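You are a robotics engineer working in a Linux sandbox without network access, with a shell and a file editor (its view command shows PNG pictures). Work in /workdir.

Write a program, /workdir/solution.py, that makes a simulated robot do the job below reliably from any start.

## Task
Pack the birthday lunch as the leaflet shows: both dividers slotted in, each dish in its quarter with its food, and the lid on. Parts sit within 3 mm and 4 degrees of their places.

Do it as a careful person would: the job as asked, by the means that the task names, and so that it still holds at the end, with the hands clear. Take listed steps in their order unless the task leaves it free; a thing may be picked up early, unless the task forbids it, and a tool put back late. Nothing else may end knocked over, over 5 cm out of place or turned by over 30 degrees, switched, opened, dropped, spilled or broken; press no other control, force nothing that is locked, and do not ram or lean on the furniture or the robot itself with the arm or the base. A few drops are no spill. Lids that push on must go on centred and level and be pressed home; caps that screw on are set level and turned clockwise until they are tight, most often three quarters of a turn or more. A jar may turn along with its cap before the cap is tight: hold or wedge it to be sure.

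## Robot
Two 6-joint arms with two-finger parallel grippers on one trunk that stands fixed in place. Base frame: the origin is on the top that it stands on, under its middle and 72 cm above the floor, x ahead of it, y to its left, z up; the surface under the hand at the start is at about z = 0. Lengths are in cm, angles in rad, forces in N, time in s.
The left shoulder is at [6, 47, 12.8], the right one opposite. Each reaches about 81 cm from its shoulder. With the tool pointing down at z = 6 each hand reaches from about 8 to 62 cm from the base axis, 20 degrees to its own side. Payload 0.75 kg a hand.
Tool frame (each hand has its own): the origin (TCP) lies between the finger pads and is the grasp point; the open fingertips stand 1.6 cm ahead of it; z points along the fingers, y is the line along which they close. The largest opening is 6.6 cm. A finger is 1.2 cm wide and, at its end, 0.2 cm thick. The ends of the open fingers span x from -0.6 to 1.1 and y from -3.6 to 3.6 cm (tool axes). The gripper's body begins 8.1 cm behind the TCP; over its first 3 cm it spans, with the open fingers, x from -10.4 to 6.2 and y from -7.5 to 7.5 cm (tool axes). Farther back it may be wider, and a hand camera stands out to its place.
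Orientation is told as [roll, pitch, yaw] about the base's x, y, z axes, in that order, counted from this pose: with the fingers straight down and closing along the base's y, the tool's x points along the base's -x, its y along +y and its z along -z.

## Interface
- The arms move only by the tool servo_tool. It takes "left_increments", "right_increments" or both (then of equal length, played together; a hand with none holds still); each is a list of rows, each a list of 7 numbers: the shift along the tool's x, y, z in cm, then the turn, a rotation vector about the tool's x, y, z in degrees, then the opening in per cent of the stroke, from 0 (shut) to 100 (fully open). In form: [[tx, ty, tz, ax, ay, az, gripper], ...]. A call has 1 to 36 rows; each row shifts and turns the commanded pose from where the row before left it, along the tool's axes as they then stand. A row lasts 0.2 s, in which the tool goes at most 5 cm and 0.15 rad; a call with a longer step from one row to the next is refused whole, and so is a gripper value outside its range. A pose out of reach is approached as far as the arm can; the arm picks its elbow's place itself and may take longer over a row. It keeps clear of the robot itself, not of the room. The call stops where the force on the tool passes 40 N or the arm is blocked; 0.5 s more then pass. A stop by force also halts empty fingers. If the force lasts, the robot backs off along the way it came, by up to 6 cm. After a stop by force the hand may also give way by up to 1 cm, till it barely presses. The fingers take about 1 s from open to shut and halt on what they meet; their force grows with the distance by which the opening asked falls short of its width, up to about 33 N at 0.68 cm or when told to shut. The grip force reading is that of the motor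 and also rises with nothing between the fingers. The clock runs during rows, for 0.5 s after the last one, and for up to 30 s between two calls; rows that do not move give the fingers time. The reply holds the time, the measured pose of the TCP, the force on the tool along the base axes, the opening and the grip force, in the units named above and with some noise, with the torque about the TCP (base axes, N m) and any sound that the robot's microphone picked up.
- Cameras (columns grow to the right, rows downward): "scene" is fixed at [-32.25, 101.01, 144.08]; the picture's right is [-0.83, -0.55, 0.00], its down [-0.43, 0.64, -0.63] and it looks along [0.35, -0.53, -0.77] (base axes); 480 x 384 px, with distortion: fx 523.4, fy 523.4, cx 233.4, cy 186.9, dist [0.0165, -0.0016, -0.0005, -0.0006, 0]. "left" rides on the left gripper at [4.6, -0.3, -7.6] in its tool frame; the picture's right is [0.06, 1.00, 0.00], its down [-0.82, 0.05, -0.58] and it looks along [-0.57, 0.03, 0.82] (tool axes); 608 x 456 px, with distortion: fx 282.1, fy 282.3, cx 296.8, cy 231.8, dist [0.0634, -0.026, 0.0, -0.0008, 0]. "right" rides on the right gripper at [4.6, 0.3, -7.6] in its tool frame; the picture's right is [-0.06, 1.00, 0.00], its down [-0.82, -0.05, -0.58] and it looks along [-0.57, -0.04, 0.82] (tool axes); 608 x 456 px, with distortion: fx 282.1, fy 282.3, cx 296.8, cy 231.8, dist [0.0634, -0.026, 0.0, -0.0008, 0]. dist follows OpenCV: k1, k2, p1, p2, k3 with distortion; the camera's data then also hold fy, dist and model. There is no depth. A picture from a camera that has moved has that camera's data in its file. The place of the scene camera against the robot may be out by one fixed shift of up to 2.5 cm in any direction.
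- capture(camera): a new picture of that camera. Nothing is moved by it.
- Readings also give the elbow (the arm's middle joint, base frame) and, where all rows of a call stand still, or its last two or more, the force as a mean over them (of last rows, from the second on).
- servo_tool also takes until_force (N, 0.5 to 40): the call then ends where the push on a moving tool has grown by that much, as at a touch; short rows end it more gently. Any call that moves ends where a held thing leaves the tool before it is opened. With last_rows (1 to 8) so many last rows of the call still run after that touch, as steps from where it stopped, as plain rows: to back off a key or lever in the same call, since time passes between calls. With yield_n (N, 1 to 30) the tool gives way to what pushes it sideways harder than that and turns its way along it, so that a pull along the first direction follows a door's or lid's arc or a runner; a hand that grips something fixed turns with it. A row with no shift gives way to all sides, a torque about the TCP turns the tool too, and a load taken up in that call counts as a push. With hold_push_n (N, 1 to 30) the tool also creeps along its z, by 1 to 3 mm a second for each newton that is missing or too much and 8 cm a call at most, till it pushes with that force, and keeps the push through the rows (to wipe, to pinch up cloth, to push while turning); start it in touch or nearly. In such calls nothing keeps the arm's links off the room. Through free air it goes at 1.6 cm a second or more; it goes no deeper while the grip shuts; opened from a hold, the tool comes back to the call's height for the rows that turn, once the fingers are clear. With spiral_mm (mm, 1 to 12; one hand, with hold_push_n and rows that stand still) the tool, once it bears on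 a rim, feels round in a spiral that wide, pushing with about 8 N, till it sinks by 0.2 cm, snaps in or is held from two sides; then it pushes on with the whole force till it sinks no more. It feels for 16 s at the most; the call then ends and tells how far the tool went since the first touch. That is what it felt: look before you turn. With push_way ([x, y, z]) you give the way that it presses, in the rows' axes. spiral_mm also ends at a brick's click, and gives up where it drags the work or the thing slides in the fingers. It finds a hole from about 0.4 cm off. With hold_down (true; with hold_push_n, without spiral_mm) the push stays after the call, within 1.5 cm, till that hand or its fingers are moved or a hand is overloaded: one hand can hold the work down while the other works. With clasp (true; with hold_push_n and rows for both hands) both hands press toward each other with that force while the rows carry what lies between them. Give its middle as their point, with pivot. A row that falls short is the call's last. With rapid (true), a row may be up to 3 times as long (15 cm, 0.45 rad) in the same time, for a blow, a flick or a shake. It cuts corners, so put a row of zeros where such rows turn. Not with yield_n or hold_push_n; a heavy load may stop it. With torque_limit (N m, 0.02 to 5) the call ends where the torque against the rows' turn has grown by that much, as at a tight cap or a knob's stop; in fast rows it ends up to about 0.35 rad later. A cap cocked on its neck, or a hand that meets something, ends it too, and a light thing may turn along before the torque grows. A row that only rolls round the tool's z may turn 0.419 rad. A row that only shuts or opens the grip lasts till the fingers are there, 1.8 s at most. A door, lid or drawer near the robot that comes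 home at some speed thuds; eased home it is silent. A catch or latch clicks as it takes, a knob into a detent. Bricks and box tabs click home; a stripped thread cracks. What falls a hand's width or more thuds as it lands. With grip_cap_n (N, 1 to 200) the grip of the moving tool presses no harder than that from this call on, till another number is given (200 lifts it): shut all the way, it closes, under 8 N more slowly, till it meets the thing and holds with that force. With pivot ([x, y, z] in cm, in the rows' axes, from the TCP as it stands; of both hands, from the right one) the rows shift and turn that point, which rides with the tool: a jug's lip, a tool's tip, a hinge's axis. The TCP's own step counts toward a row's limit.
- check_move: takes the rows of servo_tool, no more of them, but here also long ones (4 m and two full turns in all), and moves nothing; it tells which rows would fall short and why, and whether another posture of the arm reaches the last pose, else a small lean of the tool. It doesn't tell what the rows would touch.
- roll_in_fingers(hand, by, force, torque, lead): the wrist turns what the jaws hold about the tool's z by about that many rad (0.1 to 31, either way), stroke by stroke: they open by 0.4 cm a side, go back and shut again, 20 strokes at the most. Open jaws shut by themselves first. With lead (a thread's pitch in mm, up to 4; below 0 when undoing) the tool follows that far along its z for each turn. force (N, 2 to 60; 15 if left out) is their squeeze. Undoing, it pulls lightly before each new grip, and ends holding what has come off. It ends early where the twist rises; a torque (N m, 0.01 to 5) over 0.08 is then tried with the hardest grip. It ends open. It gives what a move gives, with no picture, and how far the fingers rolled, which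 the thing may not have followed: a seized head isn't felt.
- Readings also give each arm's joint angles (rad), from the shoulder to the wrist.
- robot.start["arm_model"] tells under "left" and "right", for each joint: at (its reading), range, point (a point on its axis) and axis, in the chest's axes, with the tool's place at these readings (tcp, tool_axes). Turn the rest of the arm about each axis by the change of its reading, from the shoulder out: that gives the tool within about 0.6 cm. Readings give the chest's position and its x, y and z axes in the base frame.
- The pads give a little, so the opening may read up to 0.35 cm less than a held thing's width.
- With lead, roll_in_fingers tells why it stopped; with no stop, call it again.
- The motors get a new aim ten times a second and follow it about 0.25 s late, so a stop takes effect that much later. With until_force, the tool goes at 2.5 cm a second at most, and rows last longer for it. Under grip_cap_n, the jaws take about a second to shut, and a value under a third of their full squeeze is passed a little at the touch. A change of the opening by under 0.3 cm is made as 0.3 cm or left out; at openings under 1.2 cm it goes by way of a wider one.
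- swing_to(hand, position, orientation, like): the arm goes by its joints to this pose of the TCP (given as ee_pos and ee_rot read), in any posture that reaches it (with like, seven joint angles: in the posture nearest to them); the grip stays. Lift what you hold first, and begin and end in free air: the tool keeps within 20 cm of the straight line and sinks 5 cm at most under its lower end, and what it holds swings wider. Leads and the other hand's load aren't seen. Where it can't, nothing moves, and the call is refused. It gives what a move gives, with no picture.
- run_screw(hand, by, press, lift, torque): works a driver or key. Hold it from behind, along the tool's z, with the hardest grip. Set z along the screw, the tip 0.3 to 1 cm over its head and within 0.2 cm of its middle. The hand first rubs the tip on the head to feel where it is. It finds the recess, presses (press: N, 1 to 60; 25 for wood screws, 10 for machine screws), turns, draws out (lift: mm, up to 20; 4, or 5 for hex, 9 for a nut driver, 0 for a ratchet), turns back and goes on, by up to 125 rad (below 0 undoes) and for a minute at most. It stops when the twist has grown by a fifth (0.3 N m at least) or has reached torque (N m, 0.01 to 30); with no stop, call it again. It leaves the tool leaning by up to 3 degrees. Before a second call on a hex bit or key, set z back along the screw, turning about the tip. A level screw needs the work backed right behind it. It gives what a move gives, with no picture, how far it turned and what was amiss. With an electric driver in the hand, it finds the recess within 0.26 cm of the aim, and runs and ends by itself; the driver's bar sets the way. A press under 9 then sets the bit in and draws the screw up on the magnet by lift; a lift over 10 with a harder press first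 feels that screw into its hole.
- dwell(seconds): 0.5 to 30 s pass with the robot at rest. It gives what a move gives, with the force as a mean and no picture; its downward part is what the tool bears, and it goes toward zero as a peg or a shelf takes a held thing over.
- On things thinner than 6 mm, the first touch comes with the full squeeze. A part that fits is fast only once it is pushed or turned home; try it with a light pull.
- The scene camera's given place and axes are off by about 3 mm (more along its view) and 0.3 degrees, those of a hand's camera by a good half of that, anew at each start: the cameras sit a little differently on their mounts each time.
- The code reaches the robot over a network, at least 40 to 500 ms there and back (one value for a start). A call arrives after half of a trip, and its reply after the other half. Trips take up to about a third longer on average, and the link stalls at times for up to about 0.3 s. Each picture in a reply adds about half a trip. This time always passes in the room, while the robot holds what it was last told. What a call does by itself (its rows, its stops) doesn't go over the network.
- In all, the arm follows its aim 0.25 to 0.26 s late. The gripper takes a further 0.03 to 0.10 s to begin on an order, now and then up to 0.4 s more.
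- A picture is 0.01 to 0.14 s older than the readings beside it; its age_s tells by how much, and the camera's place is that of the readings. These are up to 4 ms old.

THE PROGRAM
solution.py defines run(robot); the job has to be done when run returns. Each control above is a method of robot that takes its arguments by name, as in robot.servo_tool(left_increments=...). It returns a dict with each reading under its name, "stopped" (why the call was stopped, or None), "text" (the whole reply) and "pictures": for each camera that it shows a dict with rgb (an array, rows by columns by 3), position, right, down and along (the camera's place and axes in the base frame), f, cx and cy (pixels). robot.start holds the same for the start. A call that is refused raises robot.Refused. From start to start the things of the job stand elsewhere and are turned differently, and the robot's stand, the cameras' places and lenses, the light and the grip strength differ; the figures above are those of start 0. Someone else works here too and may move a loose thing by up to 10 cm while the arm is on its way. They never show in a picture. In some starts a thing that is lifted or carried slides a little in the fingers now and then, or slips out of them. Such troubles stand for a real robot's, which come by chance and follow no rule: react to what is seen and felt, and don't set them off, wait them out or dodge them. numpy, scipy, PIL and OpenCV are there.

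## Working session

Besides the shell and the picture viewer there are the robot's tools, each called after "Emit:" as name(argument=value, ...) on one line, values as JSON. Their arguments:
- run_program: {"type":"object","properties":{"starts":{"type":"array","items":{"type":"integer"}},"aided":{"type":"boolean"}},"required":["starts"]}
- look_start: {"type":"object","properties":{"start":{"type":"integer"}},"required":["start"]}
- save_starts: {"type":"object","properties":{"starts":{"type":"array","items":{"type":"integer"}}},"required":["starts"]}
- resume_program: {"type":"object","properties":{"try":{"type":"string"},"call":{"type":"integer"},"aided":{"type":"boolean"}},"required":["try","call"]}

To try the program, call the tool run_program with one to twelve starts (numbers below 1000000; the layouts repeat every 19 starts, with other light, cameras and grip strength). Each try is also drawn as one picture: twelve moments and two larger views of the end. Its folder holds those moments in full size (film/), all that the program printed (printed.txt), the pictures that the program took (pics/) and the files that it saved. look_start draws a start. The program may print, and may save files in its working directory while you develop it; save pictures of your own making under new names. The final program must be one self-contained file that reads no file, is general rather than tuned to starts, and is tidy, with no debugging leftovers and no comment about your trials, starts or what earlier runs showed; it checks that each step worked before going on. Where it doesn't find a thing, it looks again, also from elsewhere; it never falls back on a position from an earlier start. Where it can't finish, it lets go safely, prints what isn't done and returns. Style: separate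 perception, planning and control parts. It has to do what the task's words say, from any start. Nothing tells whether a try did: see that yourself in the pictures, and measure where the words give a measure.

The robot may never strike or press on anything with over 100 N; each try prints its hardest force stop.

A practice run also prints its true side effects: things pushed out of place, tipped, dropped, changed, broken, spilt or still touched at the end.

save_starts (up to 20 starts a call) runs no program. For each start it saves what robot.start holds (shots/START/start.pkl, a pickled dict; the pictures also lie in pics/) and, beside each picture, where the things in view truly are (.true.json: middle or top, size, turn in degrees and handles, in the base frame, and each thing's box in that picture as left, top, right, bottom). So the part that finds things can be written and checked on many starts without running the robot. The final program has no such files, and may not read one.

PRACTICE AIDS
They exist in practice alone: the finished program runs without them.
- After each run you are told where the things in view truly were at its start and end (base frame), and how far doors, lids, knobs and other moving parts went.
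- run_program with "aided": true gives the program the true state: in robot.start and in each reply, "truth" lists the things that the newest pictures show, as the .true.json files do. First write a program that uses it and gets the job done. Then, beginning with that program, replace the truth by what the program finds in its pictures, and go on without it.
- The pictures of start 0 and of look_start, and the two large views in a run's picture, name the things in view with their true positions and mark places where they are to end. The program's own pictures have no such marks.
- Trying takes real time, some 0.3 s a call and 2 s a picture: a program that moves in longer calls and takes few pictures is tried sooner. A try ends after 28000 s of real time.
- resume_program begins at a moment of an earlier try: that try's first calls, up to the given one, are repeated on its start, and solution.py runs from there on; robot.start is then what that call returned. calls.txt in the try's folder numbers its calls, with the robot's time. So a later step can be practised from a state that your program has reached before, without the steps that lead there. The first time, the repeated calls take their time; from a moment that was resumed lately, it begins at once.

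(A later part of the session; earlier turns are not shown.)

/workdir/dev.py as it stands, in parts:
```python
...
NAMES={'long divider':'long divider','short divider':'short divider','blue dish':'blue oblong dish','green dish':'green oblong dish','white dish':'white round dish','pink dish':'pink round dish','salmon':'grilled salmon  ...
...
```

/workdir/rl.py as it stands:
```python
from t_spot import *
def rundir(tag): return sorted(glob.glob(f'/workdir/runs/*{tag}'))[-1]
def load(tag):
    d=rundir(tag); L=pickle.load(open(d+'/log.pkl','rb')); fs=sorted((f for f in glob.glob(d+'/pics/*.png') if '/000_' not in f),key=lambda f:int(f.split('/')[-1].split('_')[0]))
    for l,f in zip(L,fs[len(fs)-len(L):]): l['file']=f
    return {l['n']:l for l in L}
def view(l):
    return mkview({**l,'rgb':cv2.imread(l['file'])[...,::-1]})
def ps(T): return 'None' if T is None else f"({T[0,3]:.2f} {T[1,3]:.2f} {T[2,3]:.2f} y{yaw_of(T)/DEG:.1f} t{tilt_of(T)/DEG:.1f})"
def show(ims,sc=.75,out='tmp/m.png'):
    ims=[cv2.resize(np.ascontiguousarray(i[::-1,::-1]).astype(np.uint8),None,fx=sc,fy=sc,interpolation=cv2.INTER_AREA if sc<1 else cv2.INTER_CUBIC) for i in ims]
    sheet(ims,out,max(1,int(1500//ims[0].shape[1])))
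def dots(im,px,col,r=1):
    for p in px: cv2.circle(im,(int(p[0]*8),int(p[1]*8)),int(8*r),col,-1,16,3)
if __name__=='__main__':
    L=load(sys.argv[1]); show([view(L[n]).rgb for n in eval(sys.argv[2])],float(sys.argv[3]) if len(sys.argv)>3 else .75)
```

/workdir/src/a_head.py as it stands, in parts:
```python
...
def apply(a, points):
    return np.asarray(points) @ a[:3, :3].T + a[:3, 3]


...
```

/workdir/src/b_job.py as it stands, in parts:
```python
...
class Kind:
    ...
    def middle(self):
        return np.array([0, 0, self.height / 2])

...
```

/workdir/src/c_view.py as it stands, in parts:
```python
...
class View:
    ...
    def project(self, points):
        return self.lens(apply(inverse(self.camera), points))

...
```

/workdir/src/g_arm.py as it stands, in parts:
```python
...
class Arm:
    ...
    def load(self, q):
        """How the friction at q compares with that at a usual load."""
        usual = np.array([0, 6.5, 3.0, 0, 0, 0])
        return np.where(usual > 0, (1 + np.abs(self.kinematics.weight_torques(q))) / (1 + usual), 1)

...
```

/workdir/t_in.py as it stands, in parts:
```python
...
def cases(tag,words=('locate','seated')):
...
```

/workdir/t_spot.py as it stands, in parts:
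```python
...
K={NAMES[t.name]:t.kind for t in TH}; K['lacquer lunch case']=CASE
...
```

```bash
cd /workdir && for s in 1 6; do grep -v "leads\|confirm\|steady\|inhand firm\|passing" runs/033_start$s/events.txt | cut -c1-150; echo; done
```

```text
39 locate long divider r 0.74/0.76 (28.53 -34.83 0.80 y1.4 t0.0) true(28.4 -34.9 0.8 y1.0 t0)
43 locate long divider r 0.71/0.99 (28.54 -34.78 0.81 y1.8 t0.1) true(28.4 -34.9 0.8 y1.0 t0)
43 FLIP long divider (13.23 -6.00 0.25 y-120.0 t90.0) 3.023721810841261 2.833932288652205
52   took r pass cost 0.0 pitch 6 w 0.42
66   passed l w 3.9
73 RESCUE long divider
77 locate long divider r 0.75/1.00 (13.11 -6.38 0.85 y-118.5 t89.0) true(11.4 -5.6 0.0 y-119.0 t90)
81 locate long divider r 0.62/0.94 (13.02 -6.37 1.02 y-118.7 t90.2) true(11.4 -5.6 0.0 y-119.0 t90)
91   took r pass cost 5.2 pitch 90 w 3.9
102   passed l w 0.42
115 locate long divider r 0.67/0.73 (8.72 9.16 0.01 y1.7 t0.0) true(9.0 8.8 0.0 y1.0 t2)
132   took r goal cost 2.5 pitch 0 w 0.38
143   pressed (26.67 -18.21 0.06 y85.2 t0.2) [-1.0, -0.4, 1.7] stopped in row 13 (right hand): the force on the tool changed by as much as was asked; 
150 seated long divider r 0.87/0.97 (26.61 -18.22 0.49 y85.1 t0.3) true(26.7 -18.3 0.6 y85.0 t0)
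150   home True [0.02 0.11 0.01 0.27] (-0.02 0.01 0.49 y-180.0 t0.3)
154 locate pink dish r 0.69/0.88 (32.55 6.05 0.81 y4.1 t0.1) true(32.8 5.8 0.8 y-102.0 t0)
154 FLIP pink dish (18.00 -0.00 2.80 y180.0 t180.0) 0.8840091372139169 4.2550581167585815
164   took r pass cost 0.0 pitch 18 w 5.66
176   passed l w 5.54
182 RESCUE pink dish
188 locate pink dish r 0.85/1.00 (17.72 0.01 3.93 y-127.5 t178.4) true(18.0 -0.1 0.0 y-74.0 t180)
192 locate pink dish r None
192 !! pink dish: the pink dish is not where it was seen
194 locate pink dish r 0.85/1.00 (17.77 -0.02 3.87 y-152.6 t179.3) true(18.0 -0.1 0.0 y-74.0 t180)
198 locate pink dish r 0.55/0.94 (17.95 -0.19 -1.14 y0.1 t7.7) true(18.0 -0.1 0.0 y-74.0 t180)
212   took r goal cost 5.9 pitch 6 w 5.57
228 locate pink dish r 0.69/0.90 (22.68 -12.28 -0.62 y-5.2 t7.2) true(22.7 -12.3 0.6 y-86.0 t180)
228   home False [0.41 1.22 0.   7.2 ] (-5.62 -4.37 -0.62 y89.7 t7.2)
234 !! pink dish: the pink dish is no longer where it was
239 locate pink dish r 0.70/0.94 (22.48 -12.27 -0.67 y-2.3 t0.0) true(22.7 -12.3 0.6 y-86.0 t180)
239   home False [0.22 1.27 0.   0.02] (-5.68 -4.55 -0.67 y92.6 t0.0)
252   took r goal cost 0.2 pitch 0 w 5.79
268 locate pink dish r 0.70/0.94 (22.37 -12.19 -0.58 y-5.3 t6.0) true(22.6 -11.9 0.6 y-87.0 t180)
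268   home False [0.12 1.18 0.   6.03] (-5.71 -4.66 -0.58 y89.7 t6.0)
274 !! pink dish: the pink dish is no longer where it was
279 locate pink dish r 0.71/0.94 (22.46 -11.95 -0.65 y-4.0 t0.0) true(22.6 -11.9 0.6 y-87.0 t180)
279   home False [0.18 1.25 0.   0.  ] (-5.93 -4.58 -0.65 y91.0 t0.0)
286 !! pink dish: the pink dish is no longer where it was
291 locate pink dish r 0.69/0.92 (22.44 -11.92 -0.64 y-3.6 t0.0) true(22.6 -11.9 0.6 y-87.0 t180)
291   home False [0.17 1.24 0.   0.02] (-5.95 -4.62 -0.64 y91.4 t0.0)
300   took r goal cost 0.4 pitch 6 w 5.76
309 !! GAVE UP the pink dish could not be put in its place
315 locate blue dish l 0.84/0.76 (44.07 20.24 0.79 y78.3 t0.0) true(44.2 20.3 0.8 y-102.0 t0)
315 FLIP blue dish (11.50 -5.00 2.00 y150.0 t180.0) 7.402080166838567 3.3724899576682077
325   took l pass cost 0.0 pitch 7 w 0.22
338   passed r w 5.54
339   inhand SLID [ 0.18  0.04 -0.8   0.32  0.37  1.44] true(11.9 -4.9 6.7 y-31.0 t179) (11.71 -5.01 10.05 y149.0 t179.2)
346 RESCUE blue dish
348 locate blue dish r 0.79/1.00 (11.51 -5.02 -0.82 y150.1 t6.4) true(11.7 -4.8 0.0 y-30.0 t180)
352 locate blue dish r 0.69/0.92 (11.43 -5.01 -0.83 y150.2 t7.6) true(11.7 -4.8 0.0 y-30.0 t180)
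362 !! blue dish: the right arm stopped: stopped in row 2 (right hand): the force on the tool passed its limit at 43 N (the readings are from after th
369 locate blue dish r 0.71/0.92 (11.42 -4.93 -0.85 y149.8 t7.4) true(11.7 -4.8 0.0 y-30.0 t180)
380 !! blue dish: the right arm stopped: stopped in row 2 (right hand): the force on the tool passed its limit at 44 N (the readings are from after th
387 locate blue dish r 0.70/0.92 (11.42 -4.81 -0.81 y149.8 t7.5) true(11.7 -4.6 0.0 y-30.0 t180)
396 !! blue dish: the right arm stopped: stopped in row 2 (right hand): the force on the tool passed its limit at 42 N (the readings are from after th
403 locate blue dish r 0.73/0.92 (11.44 -4.76 -0.86 y149.8 t7.6) true(11.8 -4.6 0.0 y-30.0 t180)
419 !! blue dish: the right arm stopped: stopped in row 2 (right hand): the force on the tool passed its limit at 41 N (the readings are from after th
426 locate blue dish r 0.72/0.92 (11.46 -4.72 -0.82 y149.7 t7.1) true(11.8 -4.6 0.0 y-30.0 t180)
435 !! blue dish: the right arm stopped: stopped in row 3 (right hand): the force on the tool passed its limit at 48 N (the readings are from after th
442 locate blue dish r 0.60/0.85 (11.68 -4.22 -0.52 y150.0 t0.0) true(11.8 -4.4 0.0 y-30.0 t180)
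452 !! blue dish: the right arm stopped: stopped in row 2 (right hand): the force on the tool passed its limit at 44 N (the readings are from after th
459 locate blue dish r 0.72/0.89 (11.72 -3.73 -0.77 y150.1 t6.0) true(12.0 -3.6 0.0 y-30.0 t180)
469 !! blue dish: the right arm stopped: stopped in row 2 (right hand): the force on the tool passed its limit at 44 N (the readings are from after th
469 !! GAVE UP the blue dish could not be put in its place
476 locate salmon r 0.78/0.93 (24.99 25.09 0.81 y-102.4 t0.0) true(25.5 24.8 0.8 y-102.0 t0)
476 FLIP salmon (11.50 10.00 2.00 y-90.0 t180.0) 5.705047122186078 9.243723623882095
483 locate salmon l 0.84/0.94 (25.40 24.84 0.80 y-102.4 t0.0) true(25.5 24.8 0.8 y-102.0 t0)
492   took l pass cost 0.0 pitch 6 w 2.69
504   passed r w 2.62
513 RESCUE salmon
517 locate salmon l 0.86/1.00 (12.04 10.00 0.09 y97.7 t5.0) true(12.0 9.9 0.0 y-90.0 t180)
523 locate salmon r 0.91/1.00 (11.72 9.88 2.42 y-89.6 t179.9) true(12.0 9.9 0.0 y-90.0 t180)
533   took r pass cost 14.4 pitch 162 w 2.69
534   inhand SLID [-0.18  0.06  0.4  -0.07 -3.93  0.73] true(12.0 9.9 6.6 y-92.0 t180) (11.68 10.23 8.75 y-91.0 t176.4)
547   passed l w 2.59
548   inhand SLID [-0.44 -0.15  0.69  0.04 -5.49  0.85] true(11.5 9.8 6.3 y-29.0 t7) (11.44 9.76 6.32 y-30.4 t5.1)
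560 locate salmon r 0.77/0.96 (11.23 9.90 0.01 y-28.8 t0.0) true(11.6 9.9 0.0 y-29.0 t0)
575   took r goal cost 2.4 pitch 12 w 2.56
581   rim False (26.52 -18.25 0.00 y-95.0 t0.0)
589 locate salmon r 0.77/0.96 (31.77 -12.81 0.60 y-92.9 t0.0) true(31.9 -12.9 0.6 y-92.0 t0)
589   home False [0.03 0.4  2.07 0.03] (-5.84 4.75 0.60 y2.1 t0.0)
598   took r goal cost 0.0 pitch 0 w 2.56
612 locate salmon r 0.76/0.95 (31.76 -12.86 0.60 y-94.0 t0.0) true(31.9 -13.0 0.6 y-93.0 t0)
612   home False [0.04 0.4  1.1  0.01] (-5.82 4.76 0.60 y1.1 t0.0)
621   took r goal cost 0.0 pitch 0 w 2.56
624   inhand SLID [-0.08 -0.09  0.77  0.1   1.01 -0.73] true(32.0 -8.9 10.3 y-94.0 t0) (31.88 -8.72 9.59 y-94.5 t0.9)
649 locate salmon r 0.70/0.87 (31.72 -12.88 0.60 y-94.3 t0.0) true(31.9 -13.0 0.6 y-94.0 t0)
649   home False [0.02 0.4  0.86 0.01] (-5.80 4.72 0.60 y0.9 t0.0)
658   took r goal cost 0.0 pitch 0 w 2.59
673 locate salmon r 0.74/0.96 (31.67 -12.88 0.60 y-93.4 t0.0) true(31.9 -13.0 0.6 y-93.0 t0)
673   home False [0.03 0.4  1.8  0.01] (-5.81 4.69 0.60 y1.8 t0.0)
682   took r goal cost 0.0 pitch 0 w 2.56
685   inhand SLID [-0.1  -0.09  0.75  0.09  3.37 -0.43] true(31.9 -8.9 10.2 y-94.0 t0) (31.80 -8.79 9.41 y-94.4 t3.4)
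697 locate salmon r 0.73/0.87 (31.70 -13.02 0.60 y-96.5 t0.0) true(31.9 -13.1 0.6 y-96.0 t0)
697   home False [0.15 0.4  1.31 0.02] (-5.67 4.74 0.60 y-1.3 t0.0)
706   took r goal cost 0.0 pitch 0 w 2.56
709   inhand SLID [-0.1  -0.08  0.75  0.1   3.31 -0.65] true(32.0 -8.9 10.1 y-94.0 t0) (31.85 -8.81 9.33 y-94.8 t3.4)
719 !! GAVE UP the salmon could not be put in its place
723 locate rice r 0.83/0.94 (28.15 12.72 0.80 y42.2 t0.1) true(28.5 12.6 0.8 y-102.0 t0)
723 TUMBLE rice (10.11 10.80 2.45 y-29.4 t90.0)
732   took r relay cost 0.0 pitch 45 w 3.58
736 RESCUE rice
740 locate rice l 0.93/1.00 (13.41 8.78 2.22 y-120.7 t93.1) true(12.0 9.4 -0.8 y-121.0 t90)
744 locate rice l 0.81/1.00 (10.45 10.32 1.89 y59.2 t91.0) true(12.0 9.4 -0.8 y-121.0 t90)
750 locate rice r 0.75/0.95 (13.07 8.56 2.17 y59.9 t89.7) true(12.0 9.4 -0.8 y-121.0 t90)
755 !! rice: the rice is no longer where it was
760 locate rice l 0.78/1.00 (10.60 10.34 1.87 y55.0 t88.7) true(12.0 9.4 -0.8 y-121.0 t90)
766 locate rice r 0.74/0.98 (13.08 8.56 2.18 y60.3 t89.6) true(12.0 9.4 -0.8 y-121.0 t90)
770 !! rice: the rice is no longer where it was
774 locate rice l 0.76/0.96 (13.33 8.68 2.09 y56.2 t90.9) true(12.0 9.4 -0.8 y-121.0 t90)
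776 !! rice: the rice is no longer where it was
780 locate rice l 0.71/1.00 (13.35 8.62 1.99 y59.8 t89.7) true(12.0 9.4 -0.8 y-121.0 t90)
782 !! rice: the rice is no longer where it was
787 locate rice l 0.74/0.98 (10.56 10.36 2.00 y59.0 t90.2) true(12.0 9.4 -0.8 y-121.0 t90)
793 locate rice r 0.74/0.96 (13.09 8.56 2.15 y60.3 t89.6) true(12.0 9.4 -0.8 y-121.0 t90)
797 !! rice: the rice is no longer where it was
801 locate rice l 0.76/0.97 (13.31 8.66 2.03 y54.1 t92.1) true(12.0 9.4 -0.8 y-121.0 t90)
812   took l goal cost 16.8 pitch 55 w 3.62
843 locate rice l None
843 !! rice: the rice is not where it was seen
843 !! GAVE UP the rice could not be put in its place

37 locate white dish l 0.89/0.86 (35.20 18.23 0.80 y7.2 t0.0) true(35.4 18.1 0.8 y-102.0 t0)
37 FLIP white dish (11.50 -0.00 2.80 y180.0 t180.0) 0.8701444737663484 3.5446101314515683
47   took l pass cost 0.0 pitch 6 w 5.8
60   passed r w 5.76
66 RESCUE white dish
68 locate white dish r 0.76/1.00 (11.88 -0.27 3.85 y-90.9 t169.1) true(11.6 -0.2 0.0 y-70.0 t180)
72 locate white dish r 0.51/0.93 (11.32 0.16 -1.19 y0.1 t0.0) true(11.6 -0.2 0.0 y-70.0 t180)
81   took r goal cost 5.5 pitch 0 w 5.8
98 locate white dish r None
98 !! white dish: the white dish is not where it was seen
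102 locate white dish r None
102 !! white dish: the white dish is not where it was seen
106 locate white dish r None
106 !! white dish: the white dish is not where it was seen
108 locate white dish r 0.65/0.46 (56.47 -37.20 3.45 y-21.0 t79.4) true(30.9 -22.7 0.6 y-164.0 t180)
112 locate white dish r None
112 !! white dish: the white dish is not where it was seen
114 locate white dish r None
116 locate white dish r None
118 locate white dish r None
120 locate white dish r None
122 locate white dish r 0.52/1.00 (31.04 -22.95 -0.47 y-3.3 t18.3) true(30.9 -22.7 0.6 y-164.0 t180)
126 locate white dish r None
126 !! white dish: the white dish is not where it was seen
128 locate white dish r None
130 locate white dish r 0.60/0.58 (29.03 -20.89 4.11 y23.3 t114.9) true(30.9 -22.7 0.6 y-164.0 t180)
134 locate white dish r None
134 !! white dish: the white dish is not where it was seen
134 !! GAVE UP the white dish could not be put in its place
139 locate green dish r 0.80/0.85 (41.53 8.17 0.81 y77.1 t0.1) true(41.6 8.1 0.8 y-102.0 t0)
139 FLIP green dish (11.50 -0.00 2.00 y180.0 t180.0) 7.152080166838567 7.034892218497106
151   took r pass cost 0.0 pitch 25 w 0.22
163   passed l w 5.53
164   inhand SLID [-0.05  0.08 -0.7   1.01 -0.12  1.05] true(12.1 0.0 6.4 y0.0 t178) (11.83 0.17 9.71 y179.2 t179.1)
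171 RESCUE green dish
175 locate green dish r 0.79/1.00 (11.39 -0.42 2.33 y179.4 t175.1) true(11.4 -0.4 0.0 y0.0 t180)
179 locate green dish r 0.46/0.91 (11.09 -0.45 -0.18 y-0.5 t10.0) true(11.4 -0.4 0.0 y0.0 t180)
186 !! green dish: the green dish is no longer where it was
191 locate green dish r 0.56/0.83 (11.16 -0.12 -0.54 y-0.5 t10.0) true(11.4 -0.4 0.0 y0.0 t180)
205 !! green dish: the fingers closed on 0.0 cm instead of the green dish
210 locate green dish r 0.50/0.86 (11.15 0.25 -0.39 y-1.6 t8.5) true(11.4 -0.4 0.0 y0.0 t180)
226 !! green dish: the fingers closed on 0.0 cm instead of the green dish
232 locate green dish r 0.51/0.83 (11.26 0.58 -0.53 y-0.6 t6.8) true(11.4 -0.4 0.0 y0.0 t180)
245 !! green dish: the right arm stopped: stopped in row 2 (right hand): the force on the tool passed its limit at 41 N (the readings are from after t
252 locate green dish r 0.52/0.82 (11.26 0.78 -0.50 y-0.7 t7.0) true(11.4 -0.4 0.0 y0.0 t180)
266 !! green dish: the right arm stopped: stopped in row 2 (right hand): the force on the tool passed its limit at 42 N (the readings are from after t
273 locate green dish r 0.53/0.82 (11.52 0.98 -0.22 y-0.0 t12.7) true(11.4 -0.4 0.0 y0.0 t180)
283 !! green dish: the green dish is no longer where it was
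290 locate green dish r 0.53/0.84 (11.25 1.10 -0.51 y0.1 t7.5) true(11.4 -0.4 0.0 y0.0 t180)
305 !! green dish: the fingers closed on 0.0 cm instead of the green dish
305 !! GAVE UP the green dish could not be put in its place
311 locate salmon r 0.93/0.95 (25.31 24.87 1.39 y-102.8 t0.0) true(25.5 24.8 0.8 y-102.0 t0)
311 FLIP salmon (11.50 -6.00 1.42 y0.0 t90.0) 0.8200720901039987 4.307123059240941
318 locate salmon l 0.92/0.94 (25.23 24.86 0.80 y-103.0 t0.0) true(25.5 24.8 0.8 y-102.0 t0)
328   took l pass cost 0.0 pitch 25 w 2.69
343   passed r w 1.92
351 RESCUE salmon
353 locate salmon r 0.84/1.00 (11.33 -6.22 1.82 y-179.1 t88.4) true(25.5 24.8 0.8 y-102.0 t0)
357 locate salmon r 0.92/0.93 (11.29 -6.21 1.75 y-179.1 t88.9) true(25.5 24.8 0.8 y-102.0 t0)
370   took r pass cost 4.7 pitch 90 w 1.89
382   passed l w 2.7
396 locate salmon r 0.74/0.91 (11.42 10.05 0.01 y-28.8 t0.0) true(25.5 24.8 0.8 y-102.0 t0)
408   took r goal cost 2.6 pitch 12 w 2.72
415   rim False (26.52 -16.41 0.00 y-95.7 t0.0)
425 locate salmon r 0.85/0.95 (31.86 -11.18 0.60 y-96.1 t0.0) true(25.5 24.8 0.8 y-102.0 t0)
425   home False [0.09 0.4  0.37 0.  ] (-5.76 4.78 0.60 y-0.4 t0.0)
434   took r goal cost 0.0 pitch 0 w 2.69
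452 locate salmon r 0.81/0.85 (31.73 -11.21 0.60 y-94.0 t0.0) true(25.5 24.8 0.8 y-102.0 t0)
452   home False [0.1  0.4  1.82 0.  ] (-5.77 4.63 0.60 y1.8 t0.0)
463   took r goal cost 0.0 pitch 0 w 2.72
481 locate salmon r 0.76/0.93 (31.86 -11.25 0.60 y-95.1 t0.0) true(25.5 24.8 0.8 y-102.0 t0)
481   home False [0.05 0.4  0.78 0.01] (-5.79 4.76 0.60 y0.8 t0.0)
494   took r goal cost 0.0 pitch 0 w 2.74
508 locate salmon r 0.83/0.92 (31.79 -11.27 0.60 y-95.5 t0.0) true(25.5 24.8 0.8 y-102.0 t0)
508   home False [0.04 0.4  0.45 0.01] (-5.80 4.69 0.60 y0.4 t0.0)
521   took r goal cost 0.0 pitch 0 w 2.69
537 locate salmon r 0.82/0.90 (31.80 -11.32 0.60 y-94.7 t0.0) true(25.5 24.8 0.8 y-102.0 t0)
537   home False [0.05 0.4  1.2  0.01] (-5.77 4.70 0.60 y1.2 t0.0)
546   took r goal cost 0.0 pitch 0 w 2.69
560 !! GAVE UP the salmon could not be put in its place
564 locate rice r 0.81/0.94 (28.41 12.61 0.81 y41.4 t0.1) true(28.5 12.6 0.8 y-102.0 t0)
564 FLIP rice (11.50 -5.00 3.20 y0.0 t180.0) 0.8125000000000003 3.907432426144548
570 locate rice l 0.83/0.96 (28.26 12.59 0.80 y41.4 t0.1) true(28.5 12.6 0.8 y-102.0 t0)
581   took l pass cost 0.0 pitch 6 w 3.6
594   passed r w 3.55
602 RESCUE rice
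604 locate rice r 0.63/1.00 (11.76 -4.83 0.80 y-0.8 t0.0) true(28.5 12.6 0.8 y-102.0 t0)
608 locate rice r 0.76/0.92 (11.72 -4.82 3.62 y-144.3 t178.7) true(28.5 12.6 0.8 y-102.0 t0)
619   took r pass cost 4.1 pitch 168 w 3.55
630   passed l w 3.57
641 locate rice l 0.81/1.00 (8.94 12.94 0.00 y-83.6 t0.0) true(28.5 12.6 0.8 y-102.0 t0)
654   took l goal cost 1.4 pitch 18 w 3.6
671 locate rice l 0.86/1.00 (22.27 -10.24 0.60 y48.5 t0.0) true(28.5 12.6 0.8 y-102.0 t0)
671   home False [0.09 0.4  0.38 0.03] (-5.77 -4.80 0.60 y144.4 t0.0)
677 locate rice r 0.86/0.93 (22.28 -10.24 0.61 y48.7 t0.0) true(28.5 12.6 0.8 y-102.0 t0)
688   took r goal cost 0.0 pitch 0 w 3.55
710 locate rice r 0.76/0.92 (22.35 -10.30 0.61 y-96.7 t0.0) true(28.5 12.6 0.8 y-102.0 t0)
710   home False [0.07 0.39 0.95 0.01] (-5.75 -4.72 0.61 y-0.9 t0.0)
722   took r goal cost 0.0 pitch 0 w 3.55
736 locate rice r 0.78/0.94 (22.34 -10.29 0.61 y47.3 t0.0) true(28.5 12.6 0.8 y-102.0 t0)
736   home False [0.06 0.39 1.05 0.02] (-5.77 -4.74 0.61 y142.9 t0.0)
745   took r goal cost 0.0 pitch 0 w 3.59
759 locate rice r 0.79/0.94 (22.46 -10.22 0.61 y47.8 t0.0) true(28.5 12.6 0.8 y-102.0 t0)
759   home False [0.11 0.39 0.51 0.05] (-5.86 -4.62 0.61 y143.5 t0.0)
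769   took r goal cost 0.0 pitch 0 w 3.55
788 locate rice r 0.77/0.94 (22.41 -10.27 0.61 y48.5 t0.0) true(28.5 12.6 0.8 y-102.0 t0)
788   home False [0.05 0.39 0.19 0.04] (-5.80 -4.67 0.61 y144.2 t0.0)
801   took r goal cost 0.0 pitch 0 w 3.59
812 !! GAVE UP the rice could not be put in its place
818 locate pumpkin l 0.71/1.00 (31.56 26.56 0.01 y78.1 t0.0) true(32.0 26.5 0.8 y-102.0 t0)
818 FLIP pumpkin (11.50 -5.00 2.90 y30.0 t180.0) 0.8125000000000003 3.8650099376500724
830   took l pass cost 0.0 pitch 6 w 2.96
844   passed r w 2.98
845   inhand SLID [-0.08 -0.01  0.5  -0.05  6.02  0.51] true(32.0 26.5 0.8 y-102.0 t0) (11.50 -5.21 9.66 y29.5 t174.2)
854 RESCUE pumpkin
856 locate pumpkin r 0.62/1.00 (11.72 -5.00 0.80 y30.5 t0.0) true(32.0 26.5 0.8 y-102.0 t0)
861 locate pumpkin r 0.93/0.97 (11.68 -4.99 3.17 y-149.8 t179.1) true(32.0 26.5 0.8 y-102.0 t0)
871   took r pass cost 4.4 pitch 162 w 2.96
885   passed l w 2.96
898 locate pumpkin r 0.83/0.97 (11.68 -5.29 -0.00 y-30.1 t0.0) true(32.0 26.5 0.8 y-102.0 t0)
908   took r goal cost 0.0 pitch 0 w 2.96
918 !! pumpkin: the right arm stopped: stopped in row 2 (right hand): the force on the tool passed its limit at 42 N (the readings are from after the 
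933 locate pumpkin r 0.81/0.99 (11.54 -5.86 0.00 y-30.2 t0.0) true(32.0 26.5 0.8 y-102.0 t0)
947   took r goal cost 0.2 pitch 6 w 2.96
954 !! pumpkin: the right arm stopped: stopped in row 4 (right hand): the force on the tool passed its limit at 48 N (the readings are from after the 
972 locate pumpkin r 0.84/0.99 (11.15 -6.63 0.00 y-30.6 t0.0) true(32.0 26.5 0.8 y-102.0 t0)
985   took r goal cost 0.2 pitch 6 w 2.96
993 !! pumpkin: the right arm stopped: stopped in row 4 (right hand): the force on the tool passed its limit at 41 N (the readings are from after the 
996   inhand SLID [ 0.02  0.02 -0.8   0.01  3.66 -0.18] true(32.0 26.5 0.8 y-102.0 t0) (31.21 -22.15 8.43 y-95.9 t5.6)
1008 locate pumpkin r 0.74/0.93 (11.20 -6.47 0.00 y-29.5 t0.0) true(32.0 26.5 0.8 y-102.0 t0)
1019   took r goal cost 0.2 pitch 0 w 2.98
1028 !! pumpkin: the right arm stopped: stopped in row 2 (right hand): the force on the tool passed its limit at 45 N (the readings are from after the
1031   inhand SLID [ 0.08  0.   -0.94  0.04  7.05 -0.3 ] true(32.0 26.5 0.8 y-102.0 t0) (30.34 -22.14 8.58 y-95.6 t6.7)
1042 locate pumpkin r 0.79/0.94 (11.46 -6.54 -0.00 y60.8 t0.0) true(32.0 26.5 0.8 y-102.0 t0)
1056   took r goal cost 0.8 pitch 6 w 2.96
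1066 !! pumpkin: the right arm stopped: stopped in row 2 (right hand): the force on the tool passed its limit at 42 N (the readings are from after the
1069   inhand SLID [ 0.03  0.01 -1.26  0.01  3.51 -0.18] true(32.0 26.5 0.8 y-102.0 t0) (30.97 -22.31 8.82 y-94.8 t5.0)
1082 locate pumpkin r 0.80/0.95 (11.68 -6.66 -0.00 y60.6 t0.0) true(32.0 26.5 0.8 y-102.0 t0)
1094   took r goal cost 0.5 pitch 6 w 2.98
1097   inhand SLID [-0.05 -0.    0.01 -0.04  7.28  0.31] true(32.0 26.5 0.8 y-102.0 t0) (32.53 -20.97 10.06 y-5.9 t7.5)
1102 !! pumpkin: the right arm stopped: stopped in row 4 (right hand): the force on the tool passed its limit at 51 N (the readings are from after the
1102 !! GAVE UP the pumpkin could not be put in its place
```

```bash
cd /workdir && cat > tmp/t.py <<'EOF'
from t_in import *
ims=[]
for tag,ns in (('033_start1',(198,352,744,750,760)),('033_start6',(72,179))):
  L=load(tag)
  for c in cases(tag):
    if c['n'] in ns:
        k=K[NAMES[c['name']]]
        for l in c['ls']:
            v=view(l); r=110 if 'dish' in c['name'] else 75; p=v.project(apply(c['est'],k.middle[None]))[0].astype(int); p=np.clip(p,r,[608-r,456-r]); sc=290/2/r
            ims.append(cv2.resize(v.rgb[p[1]-r:p[1]+r,p[0]-r:p[0]+r].astype(np.uint8),(290,290),interpolation=cv2.INTER_CUBIC))
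L=load('033_start1')
for n in (755,776,782,797): ims.append(cv2.resize(view(L[n]).rgb[:,76:532],(290,290),interpolation=cv2.INTER_AREA))
show(ims,1)
EOF
./py tmp/t.py
```

```text
(no output)
```

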